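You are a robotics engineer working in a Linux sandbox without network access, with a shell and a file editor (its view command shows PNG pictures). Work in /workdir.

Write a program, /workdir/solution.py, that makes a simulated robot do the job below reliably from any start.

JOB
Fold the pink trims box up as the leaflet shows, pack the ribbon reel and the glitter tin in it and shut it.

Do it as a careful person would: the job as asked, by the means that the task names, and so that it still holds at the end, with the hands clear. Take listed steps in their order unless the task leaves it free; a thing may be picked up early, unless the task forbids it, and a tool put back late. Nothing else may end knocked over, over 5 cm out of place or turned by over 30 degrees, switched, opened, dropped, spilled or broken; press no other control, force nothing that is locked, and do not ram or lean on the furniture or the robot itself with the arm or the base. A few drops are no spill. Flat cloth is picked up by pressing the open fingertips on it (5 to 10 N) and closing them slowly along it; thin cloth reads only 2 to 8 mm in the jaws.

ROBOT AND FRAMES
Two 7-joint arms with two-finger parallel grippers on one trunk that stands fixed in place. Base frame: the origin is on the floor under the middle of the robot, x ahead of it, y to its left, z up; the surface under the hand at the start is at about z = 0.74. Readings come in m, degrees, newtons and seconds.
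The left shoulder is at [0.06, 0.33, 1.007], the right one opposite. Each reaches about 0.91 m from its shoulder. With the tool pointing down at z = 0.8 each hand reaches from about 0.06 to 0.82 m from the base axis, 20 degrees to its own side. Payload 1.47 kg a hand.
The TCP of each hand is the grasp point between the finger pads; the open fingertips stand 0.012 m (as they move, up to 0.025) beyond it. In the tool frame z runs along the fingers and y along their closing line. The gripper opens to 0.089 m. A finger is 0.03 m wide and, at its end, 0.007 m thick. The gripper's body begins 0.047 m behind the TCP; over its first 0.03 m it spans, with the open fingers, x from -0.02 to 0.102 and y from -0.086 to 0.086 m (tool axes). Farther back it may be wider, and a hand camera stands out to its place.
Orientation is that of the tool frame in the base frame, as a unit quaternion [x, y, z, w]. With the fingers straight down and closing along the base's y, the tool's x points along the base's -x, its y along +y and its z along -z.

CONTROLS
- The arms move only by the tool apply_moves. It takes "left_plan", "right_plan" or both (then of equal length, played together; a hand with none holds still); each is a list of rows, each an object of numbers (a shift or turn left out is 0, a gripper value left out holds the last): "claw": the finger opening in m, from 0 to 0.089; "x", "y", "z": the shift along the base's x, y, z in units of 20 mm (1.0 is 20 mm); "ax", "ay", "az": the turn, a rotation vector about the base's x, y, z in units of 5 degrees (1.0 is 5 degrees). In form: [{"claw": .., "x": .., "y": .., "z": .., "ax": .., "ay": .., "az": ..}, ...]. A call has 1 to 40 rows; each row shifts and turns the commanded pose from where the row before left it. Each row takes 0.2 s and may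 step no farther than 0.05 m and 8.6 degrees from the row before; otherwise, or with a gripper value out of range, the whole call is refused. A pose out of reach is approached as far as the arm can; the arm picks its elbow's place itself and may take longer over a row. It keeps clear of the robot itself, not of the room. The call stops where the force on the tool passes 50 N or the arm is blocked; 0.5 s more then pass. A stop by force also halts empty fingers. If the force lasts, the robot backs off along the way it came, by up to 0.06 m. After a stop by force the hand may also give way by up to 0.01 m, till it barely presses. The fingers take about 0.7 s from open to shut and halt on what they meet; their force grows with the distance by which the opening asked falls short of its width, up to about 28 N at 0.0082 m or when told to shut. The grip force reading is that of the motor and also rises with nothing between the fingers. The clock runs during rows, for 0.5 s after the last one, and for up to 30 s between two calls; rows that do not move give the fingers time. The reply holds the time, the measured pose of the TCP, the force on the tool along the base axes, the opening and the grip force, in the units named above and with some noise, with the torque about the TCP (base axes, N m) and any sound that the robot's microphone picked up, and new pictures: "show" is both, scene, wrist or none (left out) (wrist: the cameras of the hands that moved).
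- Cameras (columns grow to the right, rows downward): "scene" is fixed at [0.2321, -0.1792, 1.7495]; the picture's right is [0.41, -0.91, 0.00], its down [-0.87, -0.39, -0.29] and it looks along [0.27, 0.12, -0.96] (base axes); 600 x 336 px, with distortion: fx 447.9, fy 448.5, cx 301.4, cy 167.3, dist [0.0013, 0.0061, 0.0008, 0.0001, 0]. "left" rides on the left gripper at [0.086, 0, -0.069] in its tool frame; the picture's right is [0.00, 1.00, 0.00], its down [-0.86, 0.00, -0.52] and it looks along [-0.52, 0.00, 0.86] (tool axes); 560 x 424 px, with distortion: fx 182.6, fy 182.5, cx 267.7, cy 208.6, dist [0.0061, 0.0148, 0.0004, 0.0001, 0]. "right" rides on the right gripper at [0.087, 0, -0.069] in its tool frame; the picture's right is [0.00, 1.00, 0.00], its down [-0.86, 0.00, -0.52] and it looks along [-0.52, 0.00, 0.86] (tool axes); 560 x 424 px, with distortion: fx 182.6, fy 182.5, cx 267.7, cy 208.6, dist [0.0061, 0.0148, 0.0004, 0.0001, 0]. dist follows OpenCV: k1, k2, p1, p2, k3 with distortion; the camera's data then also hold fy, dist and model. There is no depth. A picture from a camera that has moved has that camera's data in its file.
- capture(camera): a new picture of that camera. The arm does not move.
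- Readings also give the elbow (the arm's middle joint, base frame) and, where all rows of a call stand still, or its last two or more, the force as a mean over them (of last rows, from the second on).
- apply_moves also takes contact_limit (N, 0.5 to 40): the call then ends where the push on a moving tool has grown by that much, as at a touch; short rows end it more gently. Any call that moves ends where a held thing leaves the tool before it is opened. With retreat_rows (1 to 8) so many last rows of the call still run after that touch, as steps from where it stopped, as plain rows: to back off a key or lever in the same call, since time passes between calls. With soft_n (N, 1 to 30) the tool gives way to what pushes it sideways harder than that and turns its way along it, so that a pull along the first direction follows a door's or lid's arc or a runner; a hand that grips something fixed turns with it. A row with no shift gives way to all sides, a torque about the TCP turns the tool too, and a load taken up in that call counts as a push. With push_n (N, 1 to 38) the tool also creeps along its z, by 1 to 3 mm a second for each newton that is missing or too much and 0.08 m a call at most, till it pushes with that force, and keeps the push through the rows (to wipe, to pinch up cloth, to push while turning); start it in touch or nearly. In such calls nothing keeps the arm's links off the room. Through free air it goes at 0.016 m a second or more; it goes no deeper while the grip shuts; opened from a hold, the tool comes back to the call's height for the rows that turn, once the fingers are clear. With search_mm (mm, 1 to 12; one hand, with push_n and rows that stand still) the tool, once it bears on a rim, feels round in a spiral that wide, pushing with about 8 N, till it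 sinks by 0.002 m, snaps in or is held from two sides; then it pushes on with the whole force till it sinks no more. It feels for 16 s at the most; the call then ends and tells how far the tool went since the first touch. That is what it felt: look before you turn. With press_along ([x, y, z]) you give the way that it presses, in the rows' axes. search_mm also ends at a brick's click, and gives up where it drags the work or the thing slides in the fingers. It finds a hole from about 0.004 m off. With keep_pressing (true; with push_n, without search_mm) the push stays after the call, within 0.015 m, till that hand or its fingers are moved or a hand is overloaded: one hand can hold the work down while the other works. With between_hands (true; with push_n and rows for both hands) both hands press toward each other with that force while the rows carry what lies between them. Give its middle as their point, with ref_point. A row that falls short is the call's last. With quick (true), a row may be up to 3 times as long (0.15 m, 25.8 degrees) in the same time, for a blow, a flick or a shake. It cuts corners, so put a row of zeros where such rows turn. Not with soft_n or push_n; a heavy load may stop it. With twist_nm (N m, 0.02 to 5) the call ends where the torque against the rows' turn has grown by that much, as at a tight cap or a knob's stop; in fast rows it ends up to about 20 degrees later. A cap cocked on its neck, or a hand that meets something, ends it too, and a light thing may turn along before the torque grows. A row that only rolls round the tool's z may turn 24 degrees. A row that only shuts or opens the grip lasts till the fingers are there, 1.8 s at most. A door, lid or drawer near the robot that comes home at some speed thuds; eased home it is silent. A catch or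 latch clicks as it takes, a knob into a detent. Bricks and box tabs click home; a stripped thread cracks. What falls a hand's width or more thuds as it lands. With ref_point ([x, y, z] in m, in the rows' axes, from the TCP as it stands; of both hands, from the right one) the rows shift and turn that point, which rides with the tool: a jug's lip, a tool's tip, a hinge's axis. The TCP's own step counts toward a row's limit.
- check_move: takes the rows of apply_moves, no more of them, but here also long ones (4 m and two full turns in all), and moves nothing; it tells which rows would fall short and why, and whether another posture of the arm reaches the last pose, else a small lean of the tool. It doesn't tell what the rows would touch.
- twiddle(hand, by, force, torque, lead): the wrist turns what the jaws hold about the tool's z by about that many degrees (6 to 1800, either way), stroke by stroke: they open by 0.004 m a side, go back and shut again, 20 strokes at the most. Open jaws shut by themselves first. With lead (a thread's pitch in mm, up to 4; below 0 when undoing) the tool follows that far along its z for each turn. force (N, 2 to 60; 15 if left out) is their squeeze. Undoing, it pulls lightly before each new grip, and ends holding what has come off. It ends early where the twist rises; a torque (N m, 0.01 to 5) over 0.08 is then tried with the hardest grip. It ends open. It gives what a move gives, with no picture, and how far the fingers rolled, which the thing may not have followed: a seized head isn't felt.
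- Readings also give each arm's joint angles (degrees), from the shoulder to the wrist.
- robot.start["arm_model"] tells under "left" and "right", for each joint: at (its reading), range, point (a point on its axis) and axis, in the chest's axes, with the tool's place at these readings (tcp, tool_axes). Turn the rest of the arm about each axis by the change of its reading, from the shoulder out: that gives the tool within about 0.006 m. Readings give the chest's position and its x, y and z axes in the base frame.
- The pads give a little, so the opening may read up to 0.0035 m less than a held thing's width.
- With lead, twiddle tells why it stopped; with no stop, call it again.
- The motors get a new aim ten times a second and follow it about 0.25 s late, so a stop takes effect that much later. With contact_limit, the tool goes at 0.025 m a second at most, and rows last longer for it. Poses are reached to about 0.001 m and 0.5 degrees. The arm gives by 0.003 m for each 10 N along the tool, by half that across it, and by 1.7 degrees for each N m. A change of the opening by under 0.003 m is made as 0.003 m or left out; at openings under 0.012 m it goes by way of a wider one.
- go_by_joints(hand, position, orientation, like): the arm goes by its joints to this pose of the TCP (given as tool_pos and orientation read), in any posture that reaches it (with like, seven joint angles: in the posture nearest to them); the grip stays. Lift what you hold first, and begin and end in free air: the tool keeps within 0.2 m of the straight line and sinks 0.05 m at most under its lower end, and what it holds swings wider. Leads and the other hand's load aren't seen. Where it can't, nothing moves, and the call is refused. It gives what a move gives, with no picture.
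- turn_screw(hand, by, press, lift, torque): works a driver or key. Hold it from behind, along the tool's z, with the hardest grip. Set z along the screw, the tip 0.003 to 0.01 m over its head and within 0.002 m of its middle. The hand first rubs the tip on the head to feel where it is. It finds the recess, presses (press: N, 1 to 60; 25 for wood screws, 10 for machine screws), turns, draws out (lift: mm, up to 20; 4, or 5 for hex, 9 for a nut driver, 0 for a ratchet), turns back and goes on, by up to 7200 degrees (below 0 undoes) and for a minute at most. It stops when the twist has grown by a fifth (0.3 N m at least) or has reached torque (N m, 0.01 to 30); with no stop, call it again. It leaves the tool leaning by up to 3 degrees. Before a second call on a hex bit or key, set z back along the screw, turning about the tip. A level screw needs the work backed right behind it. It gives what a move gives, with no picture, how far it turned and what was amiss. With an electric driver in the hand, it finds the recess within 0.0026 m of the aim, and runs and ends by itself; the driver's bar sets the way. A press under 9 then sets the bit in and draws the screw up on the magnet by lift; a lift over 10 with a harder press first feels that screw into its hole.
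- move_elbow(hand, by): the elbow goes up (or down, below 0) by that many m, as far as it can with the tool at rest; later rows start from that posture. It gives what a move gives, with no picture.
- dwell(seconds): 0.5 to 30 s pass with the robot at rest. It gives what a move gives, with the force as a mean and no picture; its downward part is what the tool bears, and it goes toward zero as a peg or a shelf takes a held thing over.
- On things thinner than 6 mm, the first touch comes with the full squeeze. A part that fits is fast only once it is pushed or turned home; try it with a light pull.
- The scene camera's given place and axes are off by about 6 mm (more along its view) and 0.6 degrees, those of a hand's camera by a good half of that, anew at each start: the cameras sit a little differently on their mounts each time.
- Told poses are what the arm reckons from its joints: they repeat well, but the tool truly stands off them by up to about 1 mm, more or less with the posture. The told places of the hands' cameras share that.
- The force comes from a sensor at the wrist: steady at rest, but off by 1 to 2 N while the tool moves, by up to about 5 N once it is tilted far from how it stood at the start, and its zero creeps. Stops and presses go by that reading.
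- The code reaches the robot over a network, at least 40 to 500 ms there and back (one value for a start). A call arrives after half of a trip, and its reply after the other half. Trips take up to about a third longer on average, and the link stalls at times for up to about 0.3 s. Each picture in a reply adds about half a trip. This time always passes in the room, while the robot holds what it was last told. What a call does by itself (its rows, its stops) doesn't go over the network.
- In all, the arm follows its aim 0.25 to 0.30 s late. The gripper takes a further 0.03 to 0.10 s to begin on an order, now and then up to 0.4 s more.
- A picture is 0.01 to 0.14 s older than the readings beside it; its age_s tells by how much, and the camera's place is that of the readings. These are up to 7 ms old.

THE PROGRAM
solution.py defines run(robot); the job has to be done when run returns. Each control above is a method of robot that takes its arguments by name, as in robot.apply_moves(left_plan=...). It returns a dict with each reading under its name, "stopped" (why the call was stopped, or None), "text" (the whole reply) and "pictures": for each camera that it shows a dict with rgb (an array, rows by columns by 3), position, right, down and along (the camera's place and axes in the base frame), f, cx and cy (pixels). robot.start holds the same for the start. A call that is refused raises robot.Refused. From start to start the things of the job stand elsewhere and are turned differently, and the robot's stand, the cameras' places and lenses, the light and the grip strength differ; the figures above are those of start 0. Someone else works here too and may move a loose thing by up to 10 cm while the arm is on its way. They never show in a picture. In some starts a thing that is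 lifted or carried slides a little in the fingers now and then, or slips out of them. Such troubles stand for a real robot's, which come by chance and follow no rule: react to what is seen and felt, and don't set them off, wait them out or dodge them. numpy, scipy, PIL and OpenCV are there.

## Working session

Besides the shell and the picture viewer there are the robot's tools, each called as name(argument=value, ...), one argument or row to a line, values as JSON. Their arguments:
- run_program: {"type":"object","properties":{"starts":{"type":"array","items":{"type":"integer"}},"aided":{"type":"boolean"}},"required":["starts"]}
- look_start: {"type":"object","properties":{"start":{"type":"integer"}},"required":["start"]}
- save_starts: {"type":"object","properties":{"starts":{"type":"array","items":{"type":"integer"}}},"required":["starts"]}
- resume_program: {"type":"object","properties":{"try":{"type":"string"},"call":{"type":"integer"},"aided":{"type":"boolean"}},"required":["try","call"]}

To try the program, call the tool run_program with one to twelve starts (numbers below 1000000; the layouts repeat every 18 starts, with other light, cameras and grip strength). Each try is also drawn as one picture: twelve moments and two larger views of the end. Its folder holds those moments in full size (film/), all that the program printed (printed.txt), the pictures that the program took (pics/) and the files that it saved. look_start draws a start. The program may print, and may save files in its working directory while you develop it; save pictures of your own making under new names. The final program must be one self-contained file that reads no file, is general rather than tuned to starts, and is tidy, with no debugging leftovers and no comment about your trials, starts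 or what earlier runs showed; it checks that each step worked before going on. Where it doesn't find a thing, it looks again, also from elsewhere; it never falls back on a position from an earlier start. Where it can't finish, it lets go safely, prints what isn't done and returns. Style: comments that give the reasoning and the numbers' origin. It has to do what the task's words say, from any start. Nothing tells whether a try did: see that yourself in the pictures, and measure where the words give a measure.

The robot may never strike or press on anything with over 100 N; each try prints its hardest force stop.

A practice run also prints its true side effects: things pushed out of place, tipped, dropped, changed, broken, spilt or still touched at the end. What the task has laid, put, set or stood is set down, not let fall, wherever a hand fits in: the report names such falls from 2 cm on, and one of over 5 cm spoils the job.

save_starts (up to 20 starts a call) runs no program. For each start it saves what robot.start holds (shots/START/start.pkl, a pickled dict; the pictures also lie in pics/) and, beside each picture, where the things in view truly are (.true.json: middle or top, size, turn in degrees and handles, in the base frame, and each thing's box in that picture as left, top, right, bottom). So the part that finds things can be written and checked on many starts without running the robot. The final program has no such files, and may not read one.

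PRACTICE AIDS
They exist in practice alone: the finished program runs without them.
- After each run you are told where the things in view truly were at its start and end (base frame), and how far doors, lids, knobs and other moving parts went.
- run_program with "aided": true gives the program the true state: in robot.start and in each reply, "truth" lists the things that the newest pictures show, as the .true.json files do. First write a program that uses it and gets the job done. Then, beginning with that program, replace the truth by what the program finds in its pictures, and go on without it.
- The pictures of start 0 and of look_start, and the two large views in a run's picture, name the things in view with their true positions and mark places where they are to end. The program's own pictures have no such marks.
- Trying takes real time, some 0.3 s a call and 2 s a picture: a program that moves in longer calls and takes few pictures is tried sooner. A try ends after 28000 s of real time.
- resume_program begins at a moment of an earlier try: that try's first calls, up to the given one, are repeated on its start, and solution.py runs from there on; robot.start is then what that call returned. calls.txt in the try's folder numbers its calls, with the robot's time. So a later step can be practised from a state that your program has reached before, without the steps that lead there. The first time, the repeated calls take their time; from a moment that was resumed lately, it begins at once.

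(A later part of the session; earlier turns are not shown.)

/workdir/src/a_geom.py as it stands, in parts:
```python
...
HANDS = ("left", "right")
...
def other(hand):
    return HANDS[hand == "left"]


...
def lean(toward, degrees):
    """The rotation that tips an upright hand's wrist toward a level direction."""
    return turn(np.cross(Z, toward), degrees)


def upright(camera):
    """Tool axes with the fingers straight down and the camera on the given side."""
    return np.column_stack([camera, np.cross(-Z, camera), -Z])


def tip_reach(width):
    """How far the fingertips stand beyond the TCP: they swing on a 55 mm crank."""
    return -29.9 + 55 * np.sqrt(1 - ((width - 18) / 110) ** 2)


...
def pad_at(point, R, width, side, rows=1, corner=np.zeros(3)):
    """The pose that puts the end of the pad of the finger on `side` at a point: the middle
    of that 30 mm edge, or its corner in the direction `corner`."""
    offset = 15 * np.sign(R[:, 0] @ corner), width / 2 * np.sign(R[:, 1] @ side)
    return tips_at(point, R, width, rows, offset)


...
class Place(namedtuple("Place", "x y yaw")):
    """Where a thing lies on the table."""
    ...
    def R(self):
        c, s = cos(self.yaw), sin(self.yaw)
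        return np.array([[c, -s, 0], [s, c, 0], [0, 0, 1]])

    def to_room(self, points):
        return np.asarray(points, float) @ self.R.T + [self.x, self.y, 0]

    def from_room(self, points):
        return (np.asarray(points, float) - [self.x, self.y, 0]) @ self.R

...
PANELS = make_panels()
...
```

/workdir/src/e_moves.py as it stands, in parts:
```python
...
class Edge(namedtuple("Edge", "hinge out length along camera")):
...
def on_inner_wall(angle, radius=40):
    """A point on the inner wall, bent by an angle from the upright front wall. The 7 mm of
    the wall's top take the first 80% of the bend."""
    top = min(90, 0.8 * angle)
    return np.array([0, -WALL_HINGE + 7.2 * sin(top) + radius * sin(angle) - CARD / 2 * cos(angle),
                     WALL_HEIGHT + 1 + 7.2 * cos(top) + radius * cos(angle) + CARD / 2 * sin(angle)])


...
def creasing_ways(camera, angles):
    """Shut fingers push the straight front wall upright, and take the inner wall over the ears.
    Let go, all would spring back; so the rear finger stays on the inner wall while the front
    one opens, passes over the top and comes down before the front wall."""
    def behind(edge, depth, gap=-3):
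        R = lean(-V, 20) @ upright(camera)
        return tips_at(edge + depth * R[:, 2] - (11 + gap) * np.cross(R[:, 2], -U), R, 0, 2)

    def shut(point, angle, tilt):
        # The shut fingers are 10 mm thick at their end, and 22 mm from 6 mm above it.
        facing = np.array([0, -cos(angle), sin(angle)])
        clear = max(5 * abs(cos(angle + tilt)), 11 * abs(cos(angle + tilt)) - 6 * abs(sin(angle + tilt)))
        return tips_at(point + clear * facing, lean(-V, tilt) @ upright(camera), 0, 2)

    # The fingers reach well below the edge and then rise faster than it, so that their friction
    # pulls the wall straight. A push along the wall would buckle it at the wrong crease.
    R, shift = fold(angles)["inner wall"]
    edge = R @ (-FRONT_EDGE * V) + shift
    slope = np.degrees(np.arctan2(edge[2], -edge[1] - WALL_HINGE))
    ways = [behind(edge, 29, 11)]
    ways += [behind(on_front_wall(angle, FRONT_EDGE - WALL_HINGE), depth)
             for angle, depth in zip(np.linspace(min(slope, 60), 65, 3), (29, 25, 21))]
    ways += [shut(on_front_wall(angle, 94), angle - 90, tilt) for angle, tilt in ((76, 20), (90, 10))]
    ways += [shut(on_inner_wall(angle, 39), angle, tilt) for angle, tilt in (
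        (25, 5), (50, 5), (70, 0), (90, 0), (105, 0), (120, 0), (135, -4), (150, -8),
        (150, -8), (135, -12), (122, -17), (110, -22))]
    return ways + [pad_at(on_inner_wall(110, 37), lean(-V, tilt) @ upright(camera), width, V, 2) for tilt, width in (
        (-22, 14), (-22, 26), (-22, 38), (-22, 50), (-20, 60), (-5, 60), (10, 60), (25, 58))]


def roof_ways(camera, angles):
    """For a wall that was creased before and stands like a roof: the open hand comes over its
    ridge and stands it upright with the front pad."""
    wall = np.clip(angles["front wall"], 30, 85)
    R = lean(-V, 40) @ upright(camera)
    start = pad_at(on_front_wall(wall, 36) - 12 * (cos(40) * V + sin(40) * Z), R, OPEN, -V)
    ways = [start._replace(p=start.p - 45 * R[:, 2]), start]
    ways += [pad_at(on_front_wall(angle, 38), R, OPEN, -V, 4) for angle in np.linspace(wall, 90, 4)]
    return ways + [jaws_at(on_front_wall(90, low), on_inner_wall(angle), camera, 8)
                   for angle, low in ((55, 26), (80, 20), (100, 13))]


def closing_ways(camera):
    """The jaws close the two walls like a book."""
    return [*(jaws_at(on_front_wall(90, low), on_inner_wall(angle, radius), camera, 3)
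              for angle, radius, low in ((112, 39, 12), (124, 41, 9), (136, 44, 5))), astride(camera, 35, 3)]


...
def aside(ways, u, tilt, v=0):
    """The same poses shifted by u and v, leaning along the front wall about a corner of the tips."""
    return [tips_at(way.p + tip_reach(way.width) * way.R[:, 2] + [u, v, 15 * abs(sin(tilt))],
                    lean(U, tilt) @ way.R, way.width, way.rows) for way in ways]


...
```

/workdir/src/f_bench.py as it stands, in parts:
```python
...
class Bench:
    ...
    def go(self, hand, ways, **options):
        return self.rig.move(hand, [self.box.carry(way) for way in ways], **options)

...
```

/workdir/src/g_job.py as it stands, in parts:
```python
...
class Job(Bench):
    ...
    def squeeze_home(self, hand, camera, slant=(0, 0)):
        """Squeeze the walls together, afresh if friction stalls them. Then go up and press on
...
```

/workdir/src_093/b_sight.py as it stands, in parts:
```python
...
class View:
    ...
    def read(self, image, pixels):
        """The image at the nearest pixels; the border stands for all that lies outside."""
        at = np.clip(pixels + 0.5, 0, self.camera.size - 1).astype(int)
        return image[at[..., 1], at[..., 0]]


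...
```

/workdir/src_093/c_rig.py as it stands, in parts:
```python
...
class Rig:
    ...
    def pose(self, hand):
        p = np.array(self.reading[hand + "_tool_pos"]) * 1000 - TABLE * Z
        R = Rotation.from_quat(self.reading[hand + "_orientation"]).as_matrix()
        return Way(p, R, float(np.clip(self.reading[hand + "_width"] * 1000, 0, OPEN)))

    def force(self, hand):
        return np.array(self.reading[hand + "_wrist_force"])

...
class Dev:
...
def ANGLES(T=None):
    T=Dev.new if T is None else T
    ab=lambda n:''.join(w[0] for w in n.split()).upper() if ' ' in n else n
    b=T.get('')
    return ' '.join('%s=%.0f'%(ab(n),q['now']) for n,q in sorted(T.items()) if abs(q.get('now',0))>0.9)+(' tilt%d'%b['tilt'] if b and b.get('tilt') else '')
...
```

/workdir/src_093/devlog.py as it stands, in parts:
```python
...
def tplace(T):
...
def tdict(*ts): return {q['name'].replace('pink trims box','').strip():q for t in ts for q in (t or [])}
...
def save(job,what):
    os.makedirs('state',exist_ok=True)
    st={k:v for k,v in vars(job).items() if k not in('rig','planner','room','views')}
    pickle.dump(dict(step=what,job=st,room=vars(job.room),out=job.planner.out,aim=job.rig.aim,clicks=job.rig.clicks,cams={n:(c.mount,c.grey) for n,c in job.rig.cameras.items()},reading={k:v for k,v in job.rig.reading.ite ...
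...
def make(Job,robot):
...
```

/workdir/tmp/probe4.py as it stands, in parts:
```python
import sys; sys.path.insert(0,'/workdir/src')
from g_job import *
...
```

View /workdir/m.png

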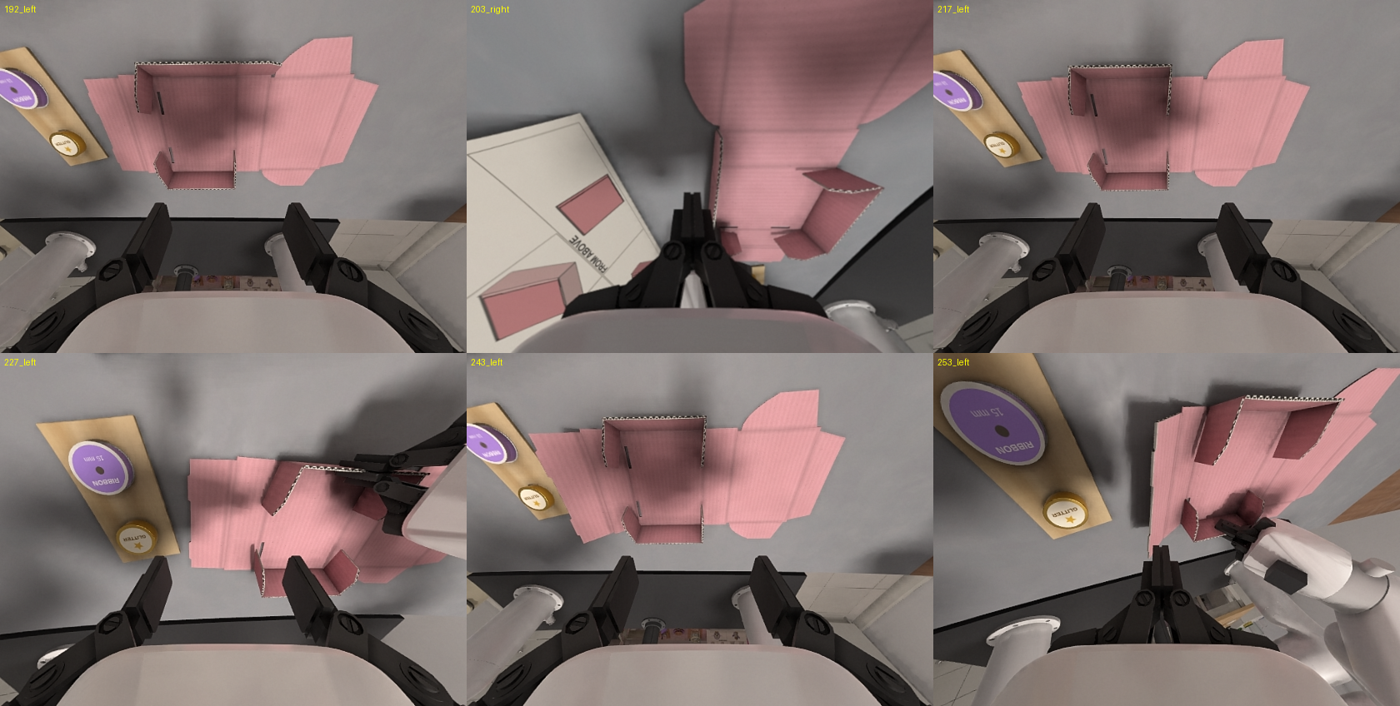

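```bash
cd /workdir && cat > tmp/probe5.py <<'E'
import sys; sys.path.insert(0,'/workdir/src')
from g_job import *
def setup(robot):
    Dev.resume=None
    job=make(Job,robot); rig=job.rig
    rs=[robot.capture(camera=c) for c in ('scene','left','right')]
    T=tdict(*[r.get('truth') for r in rs]); B=tplace(T)
    job.angles={n:T[n]['now'] for n in PANELS if n in T and abs(T[n].get('now',0))>1}
    hand=max(HANDS,key=lambda h:rig.pose(h).p[2]); holder=other(hand)
    for h in HANDS: rig.aim[h]=rig.aim[h]._replace(width=0)
    job.box=B; w=rig.pose(hand); R=B.R.T@w.R
    camera=U*np.sign(R[0,0]); tip=B.from_room(w.p+w.R[:,2]*tip_reach(w.width))
    best=min(product((-35,0,35),(-12,0,12)),key=lambda s:(lambda a:np.abs(a.R-R).sum()*100+abs((a.p+a.R[:,2]*tip_reach(0))[0]-tip[0]))(aside(creasing_ways(camera,job.angles),*s,v=-3)[0]))
    a=aside(creasing_ways(camera,job.angles),*best,v=-3)[0]
    print(hand,camera,best,'tip',tip,'want',a.p+a.R[:,2]*tip_reach(0),ANGLES(T),B, 'holder',B.from_room(rig.pose(holder).p))
    return job,hand,camera,best
def dump():
    for l in open('dev.txt'):
        if 'FW=' in l or 'WT=' in l: print(re.sub(r'(L.E|R.E)=\d+ ','',l.strip())[:150])
E
cat > solution.py <<'E'
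import sys; sys.path.insert(0,'/workdir/tmp')
from probe5 import *
def run(robot):
    job,hand,camera,slant=setup(robot)
    ways=aside(creasing_ways(camera,job.angles)+closing_ways(camera),*slant,v=-3)
    for way in ways: job.go(hand,[way],show='wrist')
    dump()
E
python -c "
from PIL import Image,ImageDraw
fs=['272_left','281_left']
ims=[Image.open('runs/094_start413/pics/%s.png'%f).convert('RGB') for f in fs]
W,H=ims[0].size
m=Image.new('RGB',(W*2,H))
for i,im in enumerate(ims):
    ImageDraw.Draw(im).text((5,5),fs[i],fill='yellow'); m.paste(im,((i%3)*W,(i//3)*H))
m.save('m.png')"; sed -n '226,234p' runs/094_start413/calls.txt | cut -c1-40 | paste - - - -
```

```text
226 488.8 s apply_moves	227 490.3 s apply_moves	228 491.8 s apply_moves	229 493.9 s go_by_joints
230 495.7 s apply_moves	231 497.2 s apply_moves	232 500.7 s go_by_joints	233 500.8 s capture
234 502.4 s apply_moves			
```

resume_program(
  try="094_start413",
  call=220,
  aided=true,
)

```text
start 413: the program ran to its end; ended at 502 s after 33 calls; force stops 0; side effects: trims box front is still touched; trims box inner is still touched; trims box right side is still touched; picture: runs/095_start413/film.png
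truly, at the start (base frame, m): pink trims box middle [0.339, -0.089, 0.741], turned 174.0 degrees; ribbon reel middle [0.481, 0.186, 0.755], turned 104.0 degrees; pink trims box inside top [0.339, -0.09, 0.743], turned 174.0 degrees; glitter tin middle [0.393, 0.164, 0.754], turned 104.0 degrees; ribbon board middle [0.437, 0.175, 0.743], turned 104.0 degrees; pink trims box left side middle [0.457, -0.101, 0.741], turned to -0.0 degrees (shut 90.0, open 0.0); pink trims box inner wall middle [0.356, 0.068, 0.741], turned to -0.0 degrees (shut 90.0, open 0.0); pink trims box front wall middle [0.349, 0.009, 0.741], turned to -0.0 degrees (shut 90.0, open 0.0); pink trims box back wall middle [0.329, -0.186, 0.741], turned to -0.0 degrees (shut 90.0, open 0.0); pink trims box left front ear middle [0.467, -0.004, 0.741], turned to -0.0 degrees (shut 90.0, open 0.0); pink trims box left back ear middle [0.446, -0.198, 0.741], turned to 0.0 degrees (shut 90.0, open 0.0); pink trims box wall top middle [0.353, 0.039, 0.741], turned to -0.0 degrees (shut 90.0, open 0.0); pink trims box right side middle [0.222, -0.076, 0.741], turned to -0.0 degrees (shut 90.0, open 0.0); pink trims box right front ear middle [0.232, 0.021, 0.741], turned to -0.0 degrees (shut 90.0, open 0.0); pink trims box right back ear middle [0.211, -0.173, 0.741], turned to 0.0 degrees (shut 90.0, open 0.0); trims box leaflet middle [0.72, -0.001, 0.873], turned -75.0 degrees
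truly, at the end (base frame, m): pink trims box middle [0.419, -0.086, 0.742], turned -178.0 degrees; pink trims box inside top [0.42, -0.087, 0.743], turned -178.0 degrees; glitter tin middle [0.393, 0.164, 0.754], turned 104.0 degrees; pink trims box inner wall middle [0.418, -0.032, 0.771], turned to 55.7 degrees (shut 90.0, open 0.0); pink trims box front wall middle [0.417, -0.014, 0.768], turned to 88.7 degrees (shut 90.0, open 0.0); pink trims box right side middle [0.328, -0.089, 0.769], turned to 90.0 degrees (shut 90.0, open 0.0); pink trims box wall top middle [0.417, -0.017, 0.794], turned to 97.0 degrees (shut 90.0, open 0.0); pink trims box left front ear middle [0.479, -0.015, 0.768], turned to 89.5 degrees (shut 90.0, open 0.0); pink trims box right back ear middle [0.36, -0.156, 0.768], turned to 90.9 degrees (shut 90.0, open 0.0); pink trims box left side middle [0.511, -0.082, 0.768], turned to 90.0 degrees (shut 90.0, open 0.0); pink trims box back wall middle [0.423, -0.184, 0.742], turned to -0.0 degrees (shut 90.0, open 0.0); pink trims box left back ear middle [0.484, -0.15, 0.768], turned to 93.3 degrees (shut 90.0, open 0.0); pink trims box right lid wing middle [0.32, -0.284, 0.742], turned to 0.3 degrees (shut 90.0, open 0.0); pink trims box lid middle [0.427, -0.277, 0.742], turned to 0.0 degrees (shut 90.0, open 0.0); ribbon board middle [0.437, 0.175, 0.743], turned 104.0 degrees; pink trims box left lid wing middle [0.534, -0.276, 0.742], turned to 0.3 degrees (shut 90.0, open 0.0)
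truly, parts that move: pink trims box left side turns from 90 (shut) to 0 (open) degrees: -0 at the start, -0 to 129.4 on the way, 90 at the end; pink trims box inner wall turns from 90 (shut) to 0 (open) degrees: -0 at the start, -0 to 55.7 on the way, 55.7 at the end; pink trims box front wall turns from 90 (shut) to 0 (open) degrees: -0 at the start, -0 to 90.6 on the way, 88.7 at the end; pink trims box back wall turns from 90 (shut) to 0 (open) degrees: -0 at the start, -0.6 to 0.1 on the way, -0 at the end; pink trims box left front ear turns from 90 (shut) to 0 (open) degrees: -0 at the start, -0 to 134.3 on the way, 89.5 at the end; pink trims box left back ear turns from 90 (shut) to 0 (open) degrees: 0 at the start, 0 to 161.3 on the way, 93.3 at the end; pink trims box wall top turns from 90 (shut) to 0 (open) degrees: -0 at the start, -0 to 98.2 on the way, 97 at the end; pink trims box right side turns from 90 (shut) to 0 (open) degrees: -0 at the start, -0 to 130.8 on the way, 90 at the end
7]
#9   l tip[ -0.6 -32.9  79.5] e[-0.6  0.2  1.6] F[ 0.3 -2.2  3.6] w0 FW=90 IW=13 LS=77 RS=90 WT=52 box[-0.3  1.5]
#10   l tip[ -0.6 -28.1  65. ] e[-0.7  0.6  3.9] F[ 0.6 -2.4  6.1] w0 FW=91 IW=14 LS=85 RS=90 WT=71 box[-0.5  1.5]
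#11   l tip[ -0.6 -28.   54.1] e[-0.7  0.9  3.2] F[-0.4 -1.   4.7] w0 FW=90 IW=12 LS=91 RS=90 WT=89 box[-0.5  1.5]
#12   l tip[ -0.5 -29.8  45.5] e[-0.5  1.6  4. ] F[-0.2 -0.4  5.9] w0 FW=90 IW=17 LS=90 RS=90 WT=97 box[-0.5  1.5]
#13   l tip[ -0.4 -33.4  37. ] e[-0.2  2.9  3.9] F[-0.5  0.8  5.1] w0 FW=90 IW=32 LS=90 RS=90 WT=98 box[-0.   0.8]
#14   l tip[  0.1 -39.5  30.2] e[0.2 2.8 3.3] F[-0.3  2.1  3.9] w0 FW=90 IW=46 LS=90 RS=90 WT=98 box[ 0.3 -0.8]
#15   l tip[  0.1 -39.2  30.1] e[0.1 3.1 3.2] F[-0.1  2.   3.6] w0 FW=90 IW=46 LS=90 RS=90 WT=98 box[ 0.2 -0.5]
#16   l tip[  0.2 -35.4  34.6] e[0.2 1.4 1.8] F[0.1 0.9 2.6] w0 FW=89 IW=38 LS=90 RS=90 WT=96 box[-0. -1.]
#17   l tip[  0.1 -32.9  40.1] e[ 0.1 -0.   0.9] F[0.3 0.7 1.7] w0 FW=87 IW=34 LS=89 RS=90 WT=91 box[ 0.3 -1. ]
#18   l tip[  0.4 -30.1  46.5] e[ 0.4 -0.   0.7] F[0.3 0.7 1.6] w0 FW=86 IW=32 LS=89 RS=90 WT=84 box[ 0.  -0.7]
#19   l tip[ -0.3 -38.5  49.8] e[-0.5  0.1  0.7] F[-0.4 -0.2  2.3] w14 FW=84 IW=37 LS=89 RS=90 WT=81 box[ 0.3 -1. ]
#20   l tip[  0.2 -43.6  52.5] e[0.  0.5 1.2] F[0.3 2.1 1.5] w26 FW=85 IW=35 LS=89 RS=90 WT=82 box[-0.1 -1.3]
#21   l tip[ -0.5 -48.4  54.4] e[-0.6  1.1  0.8] F[-0.3  1.8  1.7] w38 FW=85 IW=34 LS=89 RS=90 WT=82 box[ 0.1 -1. ]
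#22   l tip[ -0.  -54.1  56.6] e[0.  1.  0.9] F[0.3 1.9 0.9] w50 FW=85 IW=33 LS=89 RS=90 WT=82 box[-0.  -1.2]
#23   l tip[  0.3 -60.   57.4] e[0.1 0.2 0.8] F[-0.2  1.2  1.6] w60 FW=85 IW=34 LS=89 RS=90 WT=82 box[ 0.4 -1.2]
#24   l tip[  0.1 -61.9  50. ] e[-0.1  0.   0.9] F[-0.3  0.6  1.8] w60 FW=85 IW=33 LS=89 RS=90 WT=83 box[ 0.  -0.5]
#25   l tip[  0.2 -61.1  41.7] e[0.1 0.5 0.6] F[0.  1.3 1.1] w60 FW=85 IW=33 LS=89 RS=90 WT=83 box[-0.1 -0.7]
#26   l tip[ -0.4 -58.1  35.1] e[-0.4  0.2  1.1] F[-0.3  1.9  2. ] w57 FW=84 IW=33 LS=89 RS=90 WT=82 box[ 0.  -0.9]
#27   l tip[ -0.6 -53.6  31.2] e[-0.5 -0.2  0.8] F[-0.6 -0.1  1.8] w54 FW=84 IW=34 LS=89 RS=90 WT=83 box[ 0.  -0.3]
#28   l tip[ -0.7 -54.2  26.7] e[-0.8 -0.1  1.9] F[-1.3  0.   3.7] w49 FW=86 IW=43 LS=90 RS=90 WT=83 box[ 0.2 -0.3]
#29   l tip[ -0.2 -55.6  19.9] e[-0.2  0.2  1.7] F[-1.1  1.9  2.6] w43 FW=88 IW=47 LS=90 RS=90 WT=90 box[ 0.3 -0.9]
#30   l tip[  0.2 -58.    8.8] e[-0.1  0.5  0.3] F[0.5 2.1 1.2] w33 FW=89 IW=56 LS=90 RS=90 WT=97 box[-0.4 -2. ]
```

View /workdir/m.png

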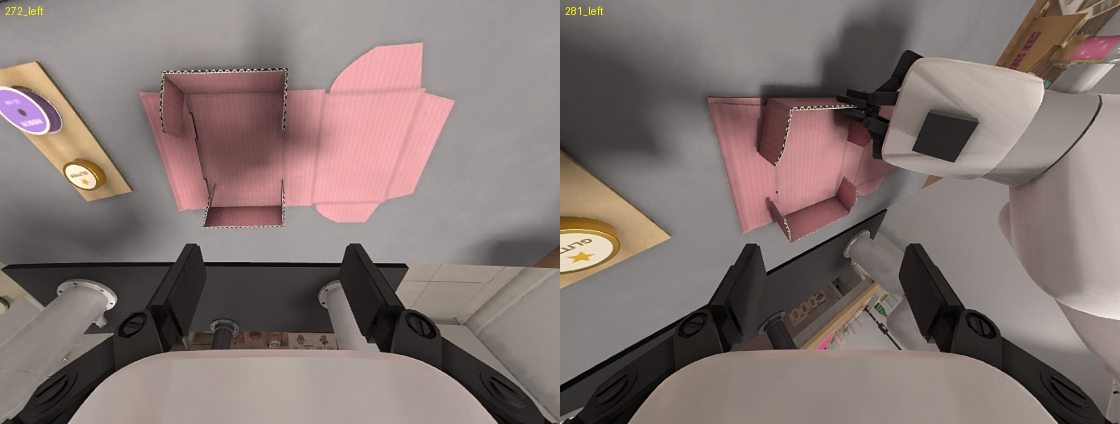

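```bash
cd /workdir; head -8 runs/095_start413/printed.txt | cut -c1-330; cat solution.py; ls runs | tail -3
```

```text
left [-1. -0. -0.] (0, -12) tip [  -0.4 -170.2  131.1] want [   0.  -173.9   36.5] FW=31 IW=1 LBE=94 LFE=77 LS=77 RBE=91 RFE=84 RS=90 WT=12 Place(x=np.float64(419.3241315946986), y=np.float64(-87.50012703219662), yaw=np.float64(-178.418136683466)) holder [91.7 13.2 46.9]
#1   l tip[   0.3 -174.5   36.5] e[ 0.3 -0.5  0. ] F[-0.8 -0.1  0.3] w0 FW=31 IW=1 LS=77 RS=90 WT=12 box[ 0.2 -0. ]
#2   l tip[   0.3 -160.9   41.3] e[ 0.1  0.5 -0. ] F[-0.8 -0.2 -0.1] w0 FW=32 IW=1 LS=77 RS=90 WT=12 box[-0.2  0. ]
#3   l tip[   0.2 -144.6   65.2] e[ 0.2 -0.2  0.7] F[-0.6 -0.7  0. ] w0 FW=46 IW=1 LS=77 RS=90 WT=12 box[-0.2  0.2]
#4   l tip[   0.4 -123.6   82.8] e[ 0.3 -0.1  0.3] F[-0.4 -0.7 -0.8] w0 FW=58 IW=2 LS=75 RS=90 WT=14 box[-0.3  0.5]
#5   l tip[  -0.5 -109.    93.2] e[-0.5 -0.2  0.3] F[-0.4 -0.9 -0.7] w0 FW=66 IW=3 LS=74 RS=90 WT=16 box[0.  0.7]
#6   l tip[ -0.4 -86.9  98.7] e[-0.3 -0.8  0.1] F[-0.7 -1.5 -0.6] w0 FW=77 IW=4 LS=73 RS=90 WT=18 box[0.  0.7]
#7   l tip[  0.2 -63.2 103.6] e[ 0.1 -0.4  0.6] F[-0.4 -1.5  0.6] w0 FW=88 IW=4 LS=73 RS=90 WT=18 box[-0.1  0.7]
import sys; sys.path.insert(0,'/workdir/tmp')
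from probe5 import *
def run(robot):
    job,hand,camera,slant=setup(robot)
    ways=aside(creasing_ways(camera,job.angles)+closing_ways(camera),*slant,v=-3)
    for way in ways: job.go(hand,[way],show='wrist')
    dump()
094_start418
094_start419
095_start413
```

```bash
cd /workdir && cat > solution.py <<'E'
import sys; sys.path.insert(0,'/workdir/tmp')
from probe5 import *
def run(robot):
    job=make(Job,robot); rig=job.rig
    rs=[robot.capture(camera=c) for c in ('scene','left','right')]
    T=tdict(*[r.get('truth') for r in rs]); B=tplace(T)
    print(ANGLES(T),np.array(B))
    for h in HANDS:
        w=rig.pose(h); print(h,B.from_room(w.p+w.R[:,2]*tip_reach(w.width)),w.width,rig.force(h)@B.R)
    print(robot.start['text'][-400:])
E
```

```text
(no output)
```

resume_program(
  try="094_start413",
  call=221,
  aided=true,
)

```text
start 413: the program ran to its end; ended at 475 s after 3 calls; force stops 0; side effects: trims box inner is still touched; trims box right side is still touched; picture: runs/096_start413/film.png
truly, at the start (base frame, m): pink trims box middle [0.339, -0.089, 0.741], turned 174.0 degrees; ribbon reel middle [0.481, 0.186, 0.755], turned 104.0 degrees; pink trims box inside top [0.339, -0.09, 0.743], turned 174.0 degrees; glitter tin middle [0.393, 0.164, 0.754], turned 104.0 degrees; ribbon board middle [0.437, 0.175, 0.743], turned 104.0 degrees; pink trims box left side middle [0.457, -0.101, 0.741], turned to -0.0 degrees (shut 90.0, open 0.0); pink trims box inner wall middle [0.356, 0.068, 0.741], turned to -0.0 degrees (shut 90.0, open 0.0); pink trims box front wall middle [0.349, 0.009, 0.741], turned to -0.0 degrees (shut 90.0, open 0.0); pink trims box back wall middle [0.329, -0.186, 0.741], turned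 to -0.0 degrees (shut 90.0, open 0.0); pink trims box left front ear middle [0.467, -0.004, 0.741], turned to -0.0 degrees (shut 90.0, open 0.0); pink trims box left back ear middle [0.446, -0.198, 0.741], turned to 0.0 degrees (shut 90.0, open 0.0); pink trims box wall top middle [0.353, 0.039, 0.741], turned to -0.0 degrees (shut 90.0, open 0.0); pink trims box right side middle [0.222, -0.076, 0.741], turned to -0.0 degrees (shut 90.0, open 0.0); pink trims box right front ear middle [0.232, 0.021, 0.741], turned to -0.0 degrees (shut 90.0, open 0.0); pink trims box right back ear middle [0.211, -0.173, 0.741], turned to 0.0 degrees (shut 90.0, open 0.0); trims box leaflet middle [0.72, -0.001, 0.873], turned -75.0 degrees
truly, at the end (base frame, m): pink trims box middle [0.419, -0.085, 0.742], turned -178.0 degrees; ribbon reel middle [0.481, 0.186, 0.755], turned 104.0 degrees; pink trims box inside top [0.419, -0.087, 0.743], turned -178.0 degrees; glitter tin middle [0.393, 0.164, 0.754], turned 104.0 degrees; pink trims box right side middle [0.328, -0.089, 0.769], turned to 89.7 degrees (shut 90.0, open 0.0); pink trims box inner wall middle [0.417, -0.037, 0.791], turned to 28.9 degrees (shut 90.0, open 0.0); pink trims box wall top middle [0.416, -0.008, 0.795], turned to 81.1 degrees (shut 90.0, open 0.0); pink trims box right back ear middle [0.36, -0.155, 0.769], turned to 90.9 degrees (shut 90.0, open 0.0); pink trims box front wall middle [0.416, -0.009, 0.768], turned to 80.7 degrees (shut 90.0, open 0.0); pink trims box left front ear middle [0.479, -0.013, 0.769], turned to 88.9 degrees (shut 90.0, open 0.0); pink trims box left side middle [0.511, -0.081, 0.768], turned to 88.9 degrees (shut 90.0, open 0.0); pink trims box left back ear middle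 [0.485, -0.149, 0.769], turned to 93.4 degrees (shut 90.0, open 0.0); pink trims box back wall middle [0.424, -0.183, 0.742], turned to -0.0 degrees (shut 90.0, open 0.0); pink trims box right lid wing middle [0.321, -0.284, 0.742], turned to 0.3 degrees (shut 90.0, open 0.0); pink trims box lid middle [0.428, -0.276, 0.742], turned to -0.0 degrees (shut 90.0, open 0.0); ribbon board middle [0.437, 0.175, 0.743], turned 104.0 degrees
truly, parts that move: pink trims box left side turns from 90 (shut) to 0 (open) degrees: -0 at the start, -0 to 88.9 on the way, 88.9 at the end; pink trims box inner wall turns from 90 (shut) to 0 (open) degrees: -0 at the start, -0 to 28.9 on the way, 28.9 at the end; pink trims box front wall turns from 90 (shut) to 0 (open) degrees: -0 at the start, -0 to 81.4 on the way, 80.7 at the end; pink trims box back wall turns from 90 (shut) to 0 (open) degrees: -0 at the start, -0 to -0 on the way, -0 at the end; pink trims box left front ear turns from 90 (shut) to 0 (open) degrees: -0 at the start, -0 to 88.9 on the way, 88.9 at the end; pink trims box left back ear turns from 90 (shut) to 0 (open) degrees: 0 at the start, 0 to 93.5 on the way, 93.4 at the end; pink trims box wall top turns from 90 (shut) to 0 (open) degrees: -0 at the start, -0 to 81.1 on the way, 81.1 at the end; pink trims box right side turns from 90 (shut) to 0 (open) degrees: -0 at the start, -0 to 89.7 on the way, 89.7 at the end
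FW=81 IW=29 LBE=93 LFE=89 LS=89 RBE=91 RFE=89 RS=90 WT=81 [ 419.2  -84.8 -177.5]
left [ -0.5 -34.2  51.5] 26.4 [0.3 3.8 2. ]
right [91.5  0.2 25.6] 3.2 [-1.2 -3.7 -0.3]
 -0.192]
right_wrist_force: [1.0, 3.7, -0.3]
right_wrist_torque: [-0.06, -0.02, 0.27]
right_width: 0.0032
right_finger_force: 25.4
right_joint angles: [35.3, -2.2, -2.5, 157.8, 77.2, 27.6, 49.3]
right_elbow: [0.0951, -0.3081, 1.3021]
left joints allow a turn about the tool's z of: [250.0, -150.0]
chest position: [-0.0, 0.0001, 1.0071]
chest axes: [[1.0, 0.0, 0.0], [0.0, 1.0, 0.0], [0.0, 0.0, 1.0]]
```

```bash
cd /workdir && cp tmp/driver.py solution.py && echo "Dev.stop='wing'; Dev.tries=2" >> solution.py && cat solution.py; sed -n '26,50p' runs/094_start408/calls.txt | cut -c1-40 | paste - - - -
```

```text
import sys; sys.path.insert(0,'/workdir/src')
from g_job import *
Dev.tries=6
Dev.stop='wing'; Dev.tries=2
26 59.8 s go_by_joints	27 59.9 s capture	28 65.2 s go_by_joints	29 66.6 s apply_moves
30 70.3 s go_by_joints	31 70.3 s capture	32 71.2 s apply_moves	33 74.2 s apply_moves
34 75.6 s apply_moves	35 76.9 s apply_moves	36 79.8 s go_by_joints	37 79.9 s capture
38 81.6 s apply_moves	39 82.8 s apply_moves	40 85.9 s apply_moves	41 88.0 s apply_moves
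42 89.2 s apply_moves	43 90.4 s apply_moves	44 94.0 s apply_moves	45 96.1 s apply_moves
46 98.1 s go_by_joints	47 99.5 s apply_moves	48 103.2 s go_by_joints	49 103.2 s capture
50 106.6 s go_by_joints			
```

run_program(
  starts=[413,408],
  aided=true,
)

```text
start 413: the program ran to its end; ended at 573 s after 263 calls; force stops 0; side effects: none; picture: runs/097_start413/film.png
truly, at the start (base frame, m): pink trims box middle [0.339, -0.089, 0.741], turned 174.0 degrees; ribbon reel middle [0.481, 0.186, 0.755], turned 104.0 degrees; pink trims box inside top [0.339, -0.09, 0.743], turned 174.0 degrees; glitter tin middle [0.393, 0.164, 0.754], turned 104.0 degrees; ribbon board middle [0.437, 0.175, 0.743], turned 104.0 degrees; pink trims box left side middle [0.457, -0.101, 0.741], turned to -0.0 degrees (shut 90.0, open 0.0); pink trims box inner wall middle [0.356, 0.068, 0.741], turned to -0.0 degrees (shut 90.0, open 0.0); pink trims box front wall middle [0.349, 0.009, 0.741], turned to -0.0 degrees (shut 90.0, open 0.0); pink trims box back wall middle [0.329, -0.186, 0.741], turned to -0.0 degrees (shut 90.0, open 0.0); pink trims box left front ear middle [0.467, -0.004, 0.741], turned to -0.0 degrees (shut 90.0, open 0.0); pink trims box left back ear middle [0.446, -0.198, 0.741], turned to 0.0 degrees (shut 90.0, open 0.0); pink trims box wall top middle [0.353, 0.039, 0.741], turned to -0.0 degrees (shut 90.0, open 0.0); pink trims box right side middle [0.222, -0.076, 0.741], turned to -0.0 degrees (shut 90.0, open 0.0); pink trims box right front ear middle [0.232, 0.021, 0.741], turned to -0.0 degrees (shut 90.0, open 0.0); pink trims box right back ear middle [0.211, -0.173, 0.741], turned to 0.0 degrees (shut 90.0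, open 0.0); trims box leaflet middle [0.72, -0.001, 0.873], turned -75.0 degrees
truly, at the end (base frame, m): pink trims box middle [0.42, -0.089, 0.741], turned -179.0 degrees; ribbon reel middle [0.481, 0.186, 0.755], turned 104.0 degrees; pink trims box inside top [0.42, -0.091, 0.743], turned -179.0 degrees; glitter tin middle [0.393, 0.164, 0.754], turned 104.0 degrees; ribbon board middle [0.437, 0.175, 0.743], turned 104.0 degrees; pink trims box lid flap middle [0.425, -0.369, 0.742], turned to 0.0 degrees (shut 90.0, open 0.0); pink trims box right lid wing middle [0.316, -0.285, 0.742], turned to 0.2 degrees (shut 90.0, open 0.0); pink trims box lid middle [0.423, -0.281, 0.741], turned to -0.0 degrees (shut 90.0, open 0.0); pink trims box wall top middle [0.419, -0.021, 0.795], turned to 82.3 degrees (shut 90.0, open 0.0); pink trims box front wall middle [0.419, -0.017, 0.768], turned to 89.5 degrees (shut 90.0, open 0.0); pink trims box inner wall middle [0.419, -0.025, 0.769], turned to 96.9 degrees (shut 90.0, open 0.0)
truly, parts that move: pink trims box left side turns from 90 (shut) to 0 (open) degrees: -0 at the start, -0 to 129.1 on the way, 88.8 at the end; pink trims box inner wall turns from 90 (shut) to 0 (open) degrees: -0 at the start, -0 to 109.4 on the way, 96.9 at the end; pink trims box front wall turns from 90 (shut) to 0 (open) degrees: -0 at the start, -0 to 90 on the way, 89.5 at the end; pink trims box back wall turns from 90 (shut) to 0 (open) degrees: -0 at the start, -0.1 to 0.1 on the way, 0 at the end; pink trims box left front ear turns from 90 (shut) to 0 (open) degrees: -0 at the start, -0 to 134 on the way, 89.6 at the end; pink trims box left back ear turns from 90 (shut) to 0 (open) degrees: 0 at the start, 0 to 161.8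 on the way, 93.2 at the end; pink trims box wall top turns from 90 (shut) to 0 (open) degrees: -0 at the start, -0 to 96.8 on the way, 82.3 at the end; pink trims box right side turns from 90 (shut) to 0 (open) degrees: -0 at the start, -0 to 131.3 on the way, 89.7 at the end
Stopped: dev stop. Not done: fold up the right lid wing; fold up the left lid wing; fold up the lid flap; pack the ribbon reel; pack the glitter tin; shut the lid.

start 408: the program ran to its end; ended at 522 s after 241 calls; force stops 0; side effects: none; picture: runs/097_start408/film.png
truly, at the start (base frame, m): pink trims box middle [0.426, -0.142, 0.741], turned 175.0 degrees; ribbon reel middle [0.437, 0.113, 0.755], turned -11.0 degrees; pink trims box inside top [0.426, -0.144, 0.743], turned 175.0 degrees; glitter tin middle [0.454, 0.202, 0.754], turned -11.0 degrees; pink trims box left side middle [0.544, -0.152, 0.741], turned to -0.0 degrees (shut 90.0, open 0.0); pink trims box back wall middle [0.418, -0.24, 0.741], turned to -0.0 degrees (shut 90.0, open 0.0); pink trims box left back ear middle [0.536, -0.249, 0.741], turned to 0.0 degrees (shut 90.0, open 0.0); pink trims box front wall middle [0.434, -0.044, 0.741], turned to -0.0 degrees (shut 90.0, open 0.0); pink trims box left front ear middle [0.552, -0.055, 0.741], turned to -0.0 degrees (shut 90.0, open 0.0); trims box leaflet middle [0.712, -0.208, 0.873], turned -104.0 degrees; pink trims box wall top middle [0.437, -0.015, 0.741], turned to -0.0 degrees (shut 90.0, open 0.0); pink trims box right side middle [0.308, -0.133, 0.741], turned to -0.0 degrees (shut 90.0, open 0.0); pink trims box lid middle [0.41, -0.333, 0.741], turned to 0.0 degrees (shut 90.0, open 0.0); pink trims box left lid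 wing middle [0.516, -0.345, 0.741], turned to 0.0 degrees (shut 90.0, open 0.0); ribbon board middle [0.445, 0.158, 0.743], turned -11.0 degrees; pink trims box right back ear middle [0.3, -0.23, 0.741], turned to 0.0 degrees (shut 90.0, open 0.0)
truly, at the end (base frame, m): pink trims box middle [0.428, -0.152, 0.741], turned 160.0 degrees; ribbon reel middle [0.437, 0.113, 0.755], turned -11.0 degrees; pink trims box inside top [0.428, -0.153, 0.743], turned 160.0 degrees; glitter tin middle [0.454, 0.202, 0.754], turned -11.0 degrees; pink trims box lid flap middle [0.333, -0.415, 0.741], turned to 0.0 degrees (shut 90.0, open 0.0); ribbon board middle [0.445, 0.158, 0.743], turned -11.0 degrees; pink trims box lid middle [0.363, -0.332, 0.741], turned to 0.0 degrees (shut 90.0, open 0.0); pink trims box right lid wing middle [0.262, -0.298, 0.742], turned to 0.1 degrees (shut 90.0, open 0.0); pink trims box left lid wing middle [0.463, -0.371, 0.742], turned to 0.3 degrees (shut 90.0, open 0.0); pink trims box back wall middle [0.395, -0.244, 0.741], turned to -0.0 degrees (shut 90.0, open 0.0); pink trims box right back ear middle [0.346, -0.195, 0.768], turned to 89.5 degrees (shut 90.0, open 0.0); pink trims box left back ear middle [0.465, -0.236, 0.769], turned to 93.0 degrees (shut 90.0, open 0.0)
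truly, parts that move: pink trims box left side turns from 90 (shut) to 0 (open) degrees: -0 at the start, -0 to 130.6 on the way, 89 at the end; pink trims box back wall turns from 90 (shut) to 0 (open) degrees: -0 at the start, -0.2 to 0.1 on the way, -0 at the end; pink trims box left back ear turns from 90 (shut) to 0 (open) degrees: 0 at the start, 0 to 161.4 on the way, 93 at the end; pink trims box front wall turns from 90 (shut) to 0 (open) degrees: -0 at the start, -0 to 89.9 on the way, 89.5 at the end; pink trims box left front ear turns from 90 (shut) to 0 (open) degrees: -0 at the start, -0 to 136.7 on the way, 89.6 at the end; pink trims box wall top turns from 90 (shut) to 0 (open) degrees: -0 at the start, -0 to 96.9 on the way, 84.7 at the end; pink trims box right side turns from 90 (shut) to 0 (open) degrees: -0 at the start, -0 to 130.5 on the way, 89.8 at the end; pink trims box lid turns from 90 (shut) to 0 (open) degrees: 0 at the start, -0.1 to 0.1 on the way, 0 at the end
Stopped: dev stop. Not done: fold up the right lid wing; fold up the left lid wing; fold up the lid flap; pack the ribbon reel; pack the glitter tin; shut the lid.
```

```bash
cd /workdir; grep "survey\|glance\|=====\|MISS\|calib" runs/097_start413/dev.txt | cut -c1-170 | tail -22; echo; awk '/fold up a side/,/survey/' runs/097_start408/dev.txt | cut -c1-220 | head -30
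```

```text
#142 ===== fold in the right back ear 0 real 992 sim 318
#146 glance 418 -91 180.4 share 0.97/137 err[-2.6  1.5] 0.1
#152 glance 416 -88 180.1 share 0.86/45 err[-0.5 -0.2] -0.2
#165 survey 418 -89 180.3 share 0.97/415 err[-1.3  0.3] -0.0 | RS=78/78 RBE=91/91 RFE=79/78 LS=76/76 | best 93:0 80:-2 70:-22
#165 ===== fold in the left front ear 0 real 1162 sim 367
#169 glance 416 -89 180.1 share 0.96/86 err[0.4 0.4] -0.2
#175 glance 422 -90 180.9 share 0.98/43 err[-3.8  0.8] 0.3
#188 survey 419 -89 180.3 share 0.96/416 err[-1.2  0.6] 0.0 | RS=78/78 RBE=91/91 RFE=78/78 LS=77/77 LFE=79/77 | best 81:0 70:-7 60:-10
#188 ===== fold in the left back ear 0 real 1332 sim 417
#192 glance 421 -90 180.1 share 0.95/120 err[-2.8  1.4] -0.2
#198 glance 420 -88 180.3 share 0.89/154 err[-1.9  0.2] -0.4
#211 survey 419 -88 180.6 share 0.97/437 err[-1.3 -0. ] -0.0 | RS=78/78 RBE=90/90 RFE=78/77 LS=77/77 LBE=94/94 LFE=77/77 | best 93:0 80:-35 70:-40
#211 ===== raise the front wall 0 real 1499 sim 465
#215 glance 418 -89 180.6 share 0.97/88 err[-0.1  0.3] -0.0
#220 glance 421 -89 180.8 share 0.85/116 err[-2.1  0.7] 0.2
#235 survey 420 -89 181.0 share 0.89/433 err[-0.9  0.8] 0.0 | FW=40/33 WT=-/14 RS=75/74 RBE=91/90 RFE=78/78 LS=77/77 LBE=94/94 LFE=77/77 | best 40:0 20:-281 10:-562
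#235 ===== roll the inner wall over 0 real 1646 sim 510
#239 glance 418 -90 180.5 share 0.91/85 err[0.8 1.3] -0.4
#245 glance 423 -87 180.6 share 0.91/136 err[-3.  -2.7] -0.3
#262 survey 422 -89 180.8 share 0.94/377 err[-2.   0.2] -0.1 | FW=88/90 WT=82/82 IW=97/97 RS=90/90 RBE=90/90 RFE=90/90 LS=90/89 LBE=94/93 LFE=90/90 | best 88/82/97/90/90/
#262 ===== fold up the right lid wing 0 real 1867 sim 570
#263 ===== end real 1874 sim 573

#27 ===== fold up a side 0 real 155 sim 60
#27 plan left hinge[ 91.5 -25. ] along[0. 1.] cam[0. 1.] score 24 spare 35 hold [-30.   0.   3.] z[ -0. -69. -72.] x[ 71.  51. -49.]
#28   l jump [ -5 -49   0 153   0  76  -5]
#29   r tip[151.  430.4 217.7] e[ 0.1 -0.3 -0. ] F[-0.4 -0.1 -0.1] w0
#30   r jump [  2   6   7 140  67  46  94]
#31 glance 426 -141 175.4 share 0.98/88 err[ 0.4 -1.7] 0.0
#32   r tip[-36.9 -10.3  74.9] e[ 0.2 -0.2  0.1] F[-0.7  1.  -0.1] w0
#33   r tip[-36.9 -10.   15.8] e[0.2 0.1 0. ] F[-0.7  1.1  0. ] w0
#34   r tip[-37.4  -9.8  10.7] e[-0.4  0.5 -5.3] F[ 7.3  4.2 22.5] w0
#35   r tip[-37.4  -9.7  10.8] e[-3.9 -1.4  0.1] F[-0.1  0.1 18.9] w0
#36   l jump [ 27  18  34 123 -21  38 -24]
#37 glance 426 -143 175.4 share 0.97/73 err[-0.3  0.7] 0.2
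#38   l tip[106.8 -21.8  82.8] e[-0.4 -0.6 -0.1] F[-0.3  0.2 -0.1] w89
#39   l tip[110.5 -21.   60.3] e[0.2 0.2 0. ] F[-0.2 -0.   0. ] w89
#40   l tip[110.8 -21.6  13.1] e[ 0.6 -0.4 -0.2] F[-0.2  0.1  0. ] w89
#41   l tip[107.6 -20.4   6.6] e[-0.6  0.7  0.9] F[-0.7  0.8  1.2] w89
#42   l tip[100.5 -21.1   6.1] e[3.1 0.2 0.2] F[ 3.9 -0.1  4.2] w89
#43   l tip[100.4 -21.1   6. ] e[3.8 0.3 0.1] F[5.3 0.5 3.2] w89
#43 felt 0.9
#44   l tip[ 21.7 -25.3  54.7] e[ 0.9 -0.2 -0.5] F[ 2.9 -0.4  0.8] w89
#46   l tip[ 73.8 -25.2  56.5] e[-0.1 -0.1 -0.1] F[-0.2  0.1 -0.2] w89
#47   l tip[ 74.4 -24.7 127.8] e[ 0.5  0.3 -0.2] F[-0.6 -0.2 -0.3] w89
#48   l jump [ -5 -49   0 154   0  75  -5]
#49   r tip[-32.5  -8.  101.1] e[  4.9   1.5 -11.1] F[-0.1  0.7  0.1] w0
#50   r jump [-50 -37  -2 147  -1  70 -51]
#52   l jump [55 34  1 69 -1 77 56]
#53 survey 427 -144 175.0 share 0.96/282 err[0.2 1.9] -0.1 | RS=77/77 | best 77:0 0:-115 60:-178
```

```bash
cd /workdir && python - <<'E'
def rep(f,a,b):
    s=open('src/'+f).read(); assert s.count(a)==1,(f,a,s.count(a)); open('src/'+f,'w').write(s.replace(a,b))
s=open('src/e_moves.py').read()
old=s[s.index("    ways += [shut(on_inner_wall(angle, 39)"):s.index("\n\ndef roof_ways")]
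new='''    # The finger stays 18 mm from the inner wall's edge, for once it slips off, the walls collapse.
    ways += [shut(on_inner_wall(angle, 33), angle, tilt) for angle, tilt in (
        (25, 5), (50, 5), (70, 0), (90, 0), (105, 0), (120, 0), (135, -4), (150, -8),
        (150, -8), (135, -12), (122, -17), (110, -22))]
    # The fingers are quicker than the arm, so they open by only 6 mm a row.
    return ways + [pad_at(on_inner_wall(110, 32), lean(-V, tilt) @ upright(camera), width, V) for tilt, width in (
        *((-22, width) for width in range(14, 51, 6)), (-20, 56), (-5, 56), (10, 56), (25, 56))]
'''
rep('e_moves.py',old,new)
E
cat >> tmp/probe5.py <<'E'
def trial(robot,off,angles={'front wall':40}):
    job,hand,camera,slant=setup(robot)
    job.box=Place(*job.box.to_room([0,off,0])[:2],job.box.yaw)
    ways=aside(creasing_ways(camera,angles)+closing_ways(camera),*slant,v=-3)
    for a,b in ((0,14),(14,18),(18,26),(26,-4)): job.go(hand,ways[a:b],show='wrist')
    print('touch',job.go(hand,ways[-4:],contact_limit=20,show='wrist'))
    job.squeeze_home(hand,camera,slant)
    open('/workdir/tmp/last.txt','w').write(''.join(re.sub(r'(L.E|R.E|LS|RS)=\d+ ','',l)[:170].rstrip()+'\n' for l in open('dev.txt') if 'WT=' in l))
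E
cat > solution.py <<'E'
import sys; sys.path.insert(0,'/workdir/tmp')
from probe5 import *
def run(robot): trial(robot,6)
E
```

```text
(no output)
```

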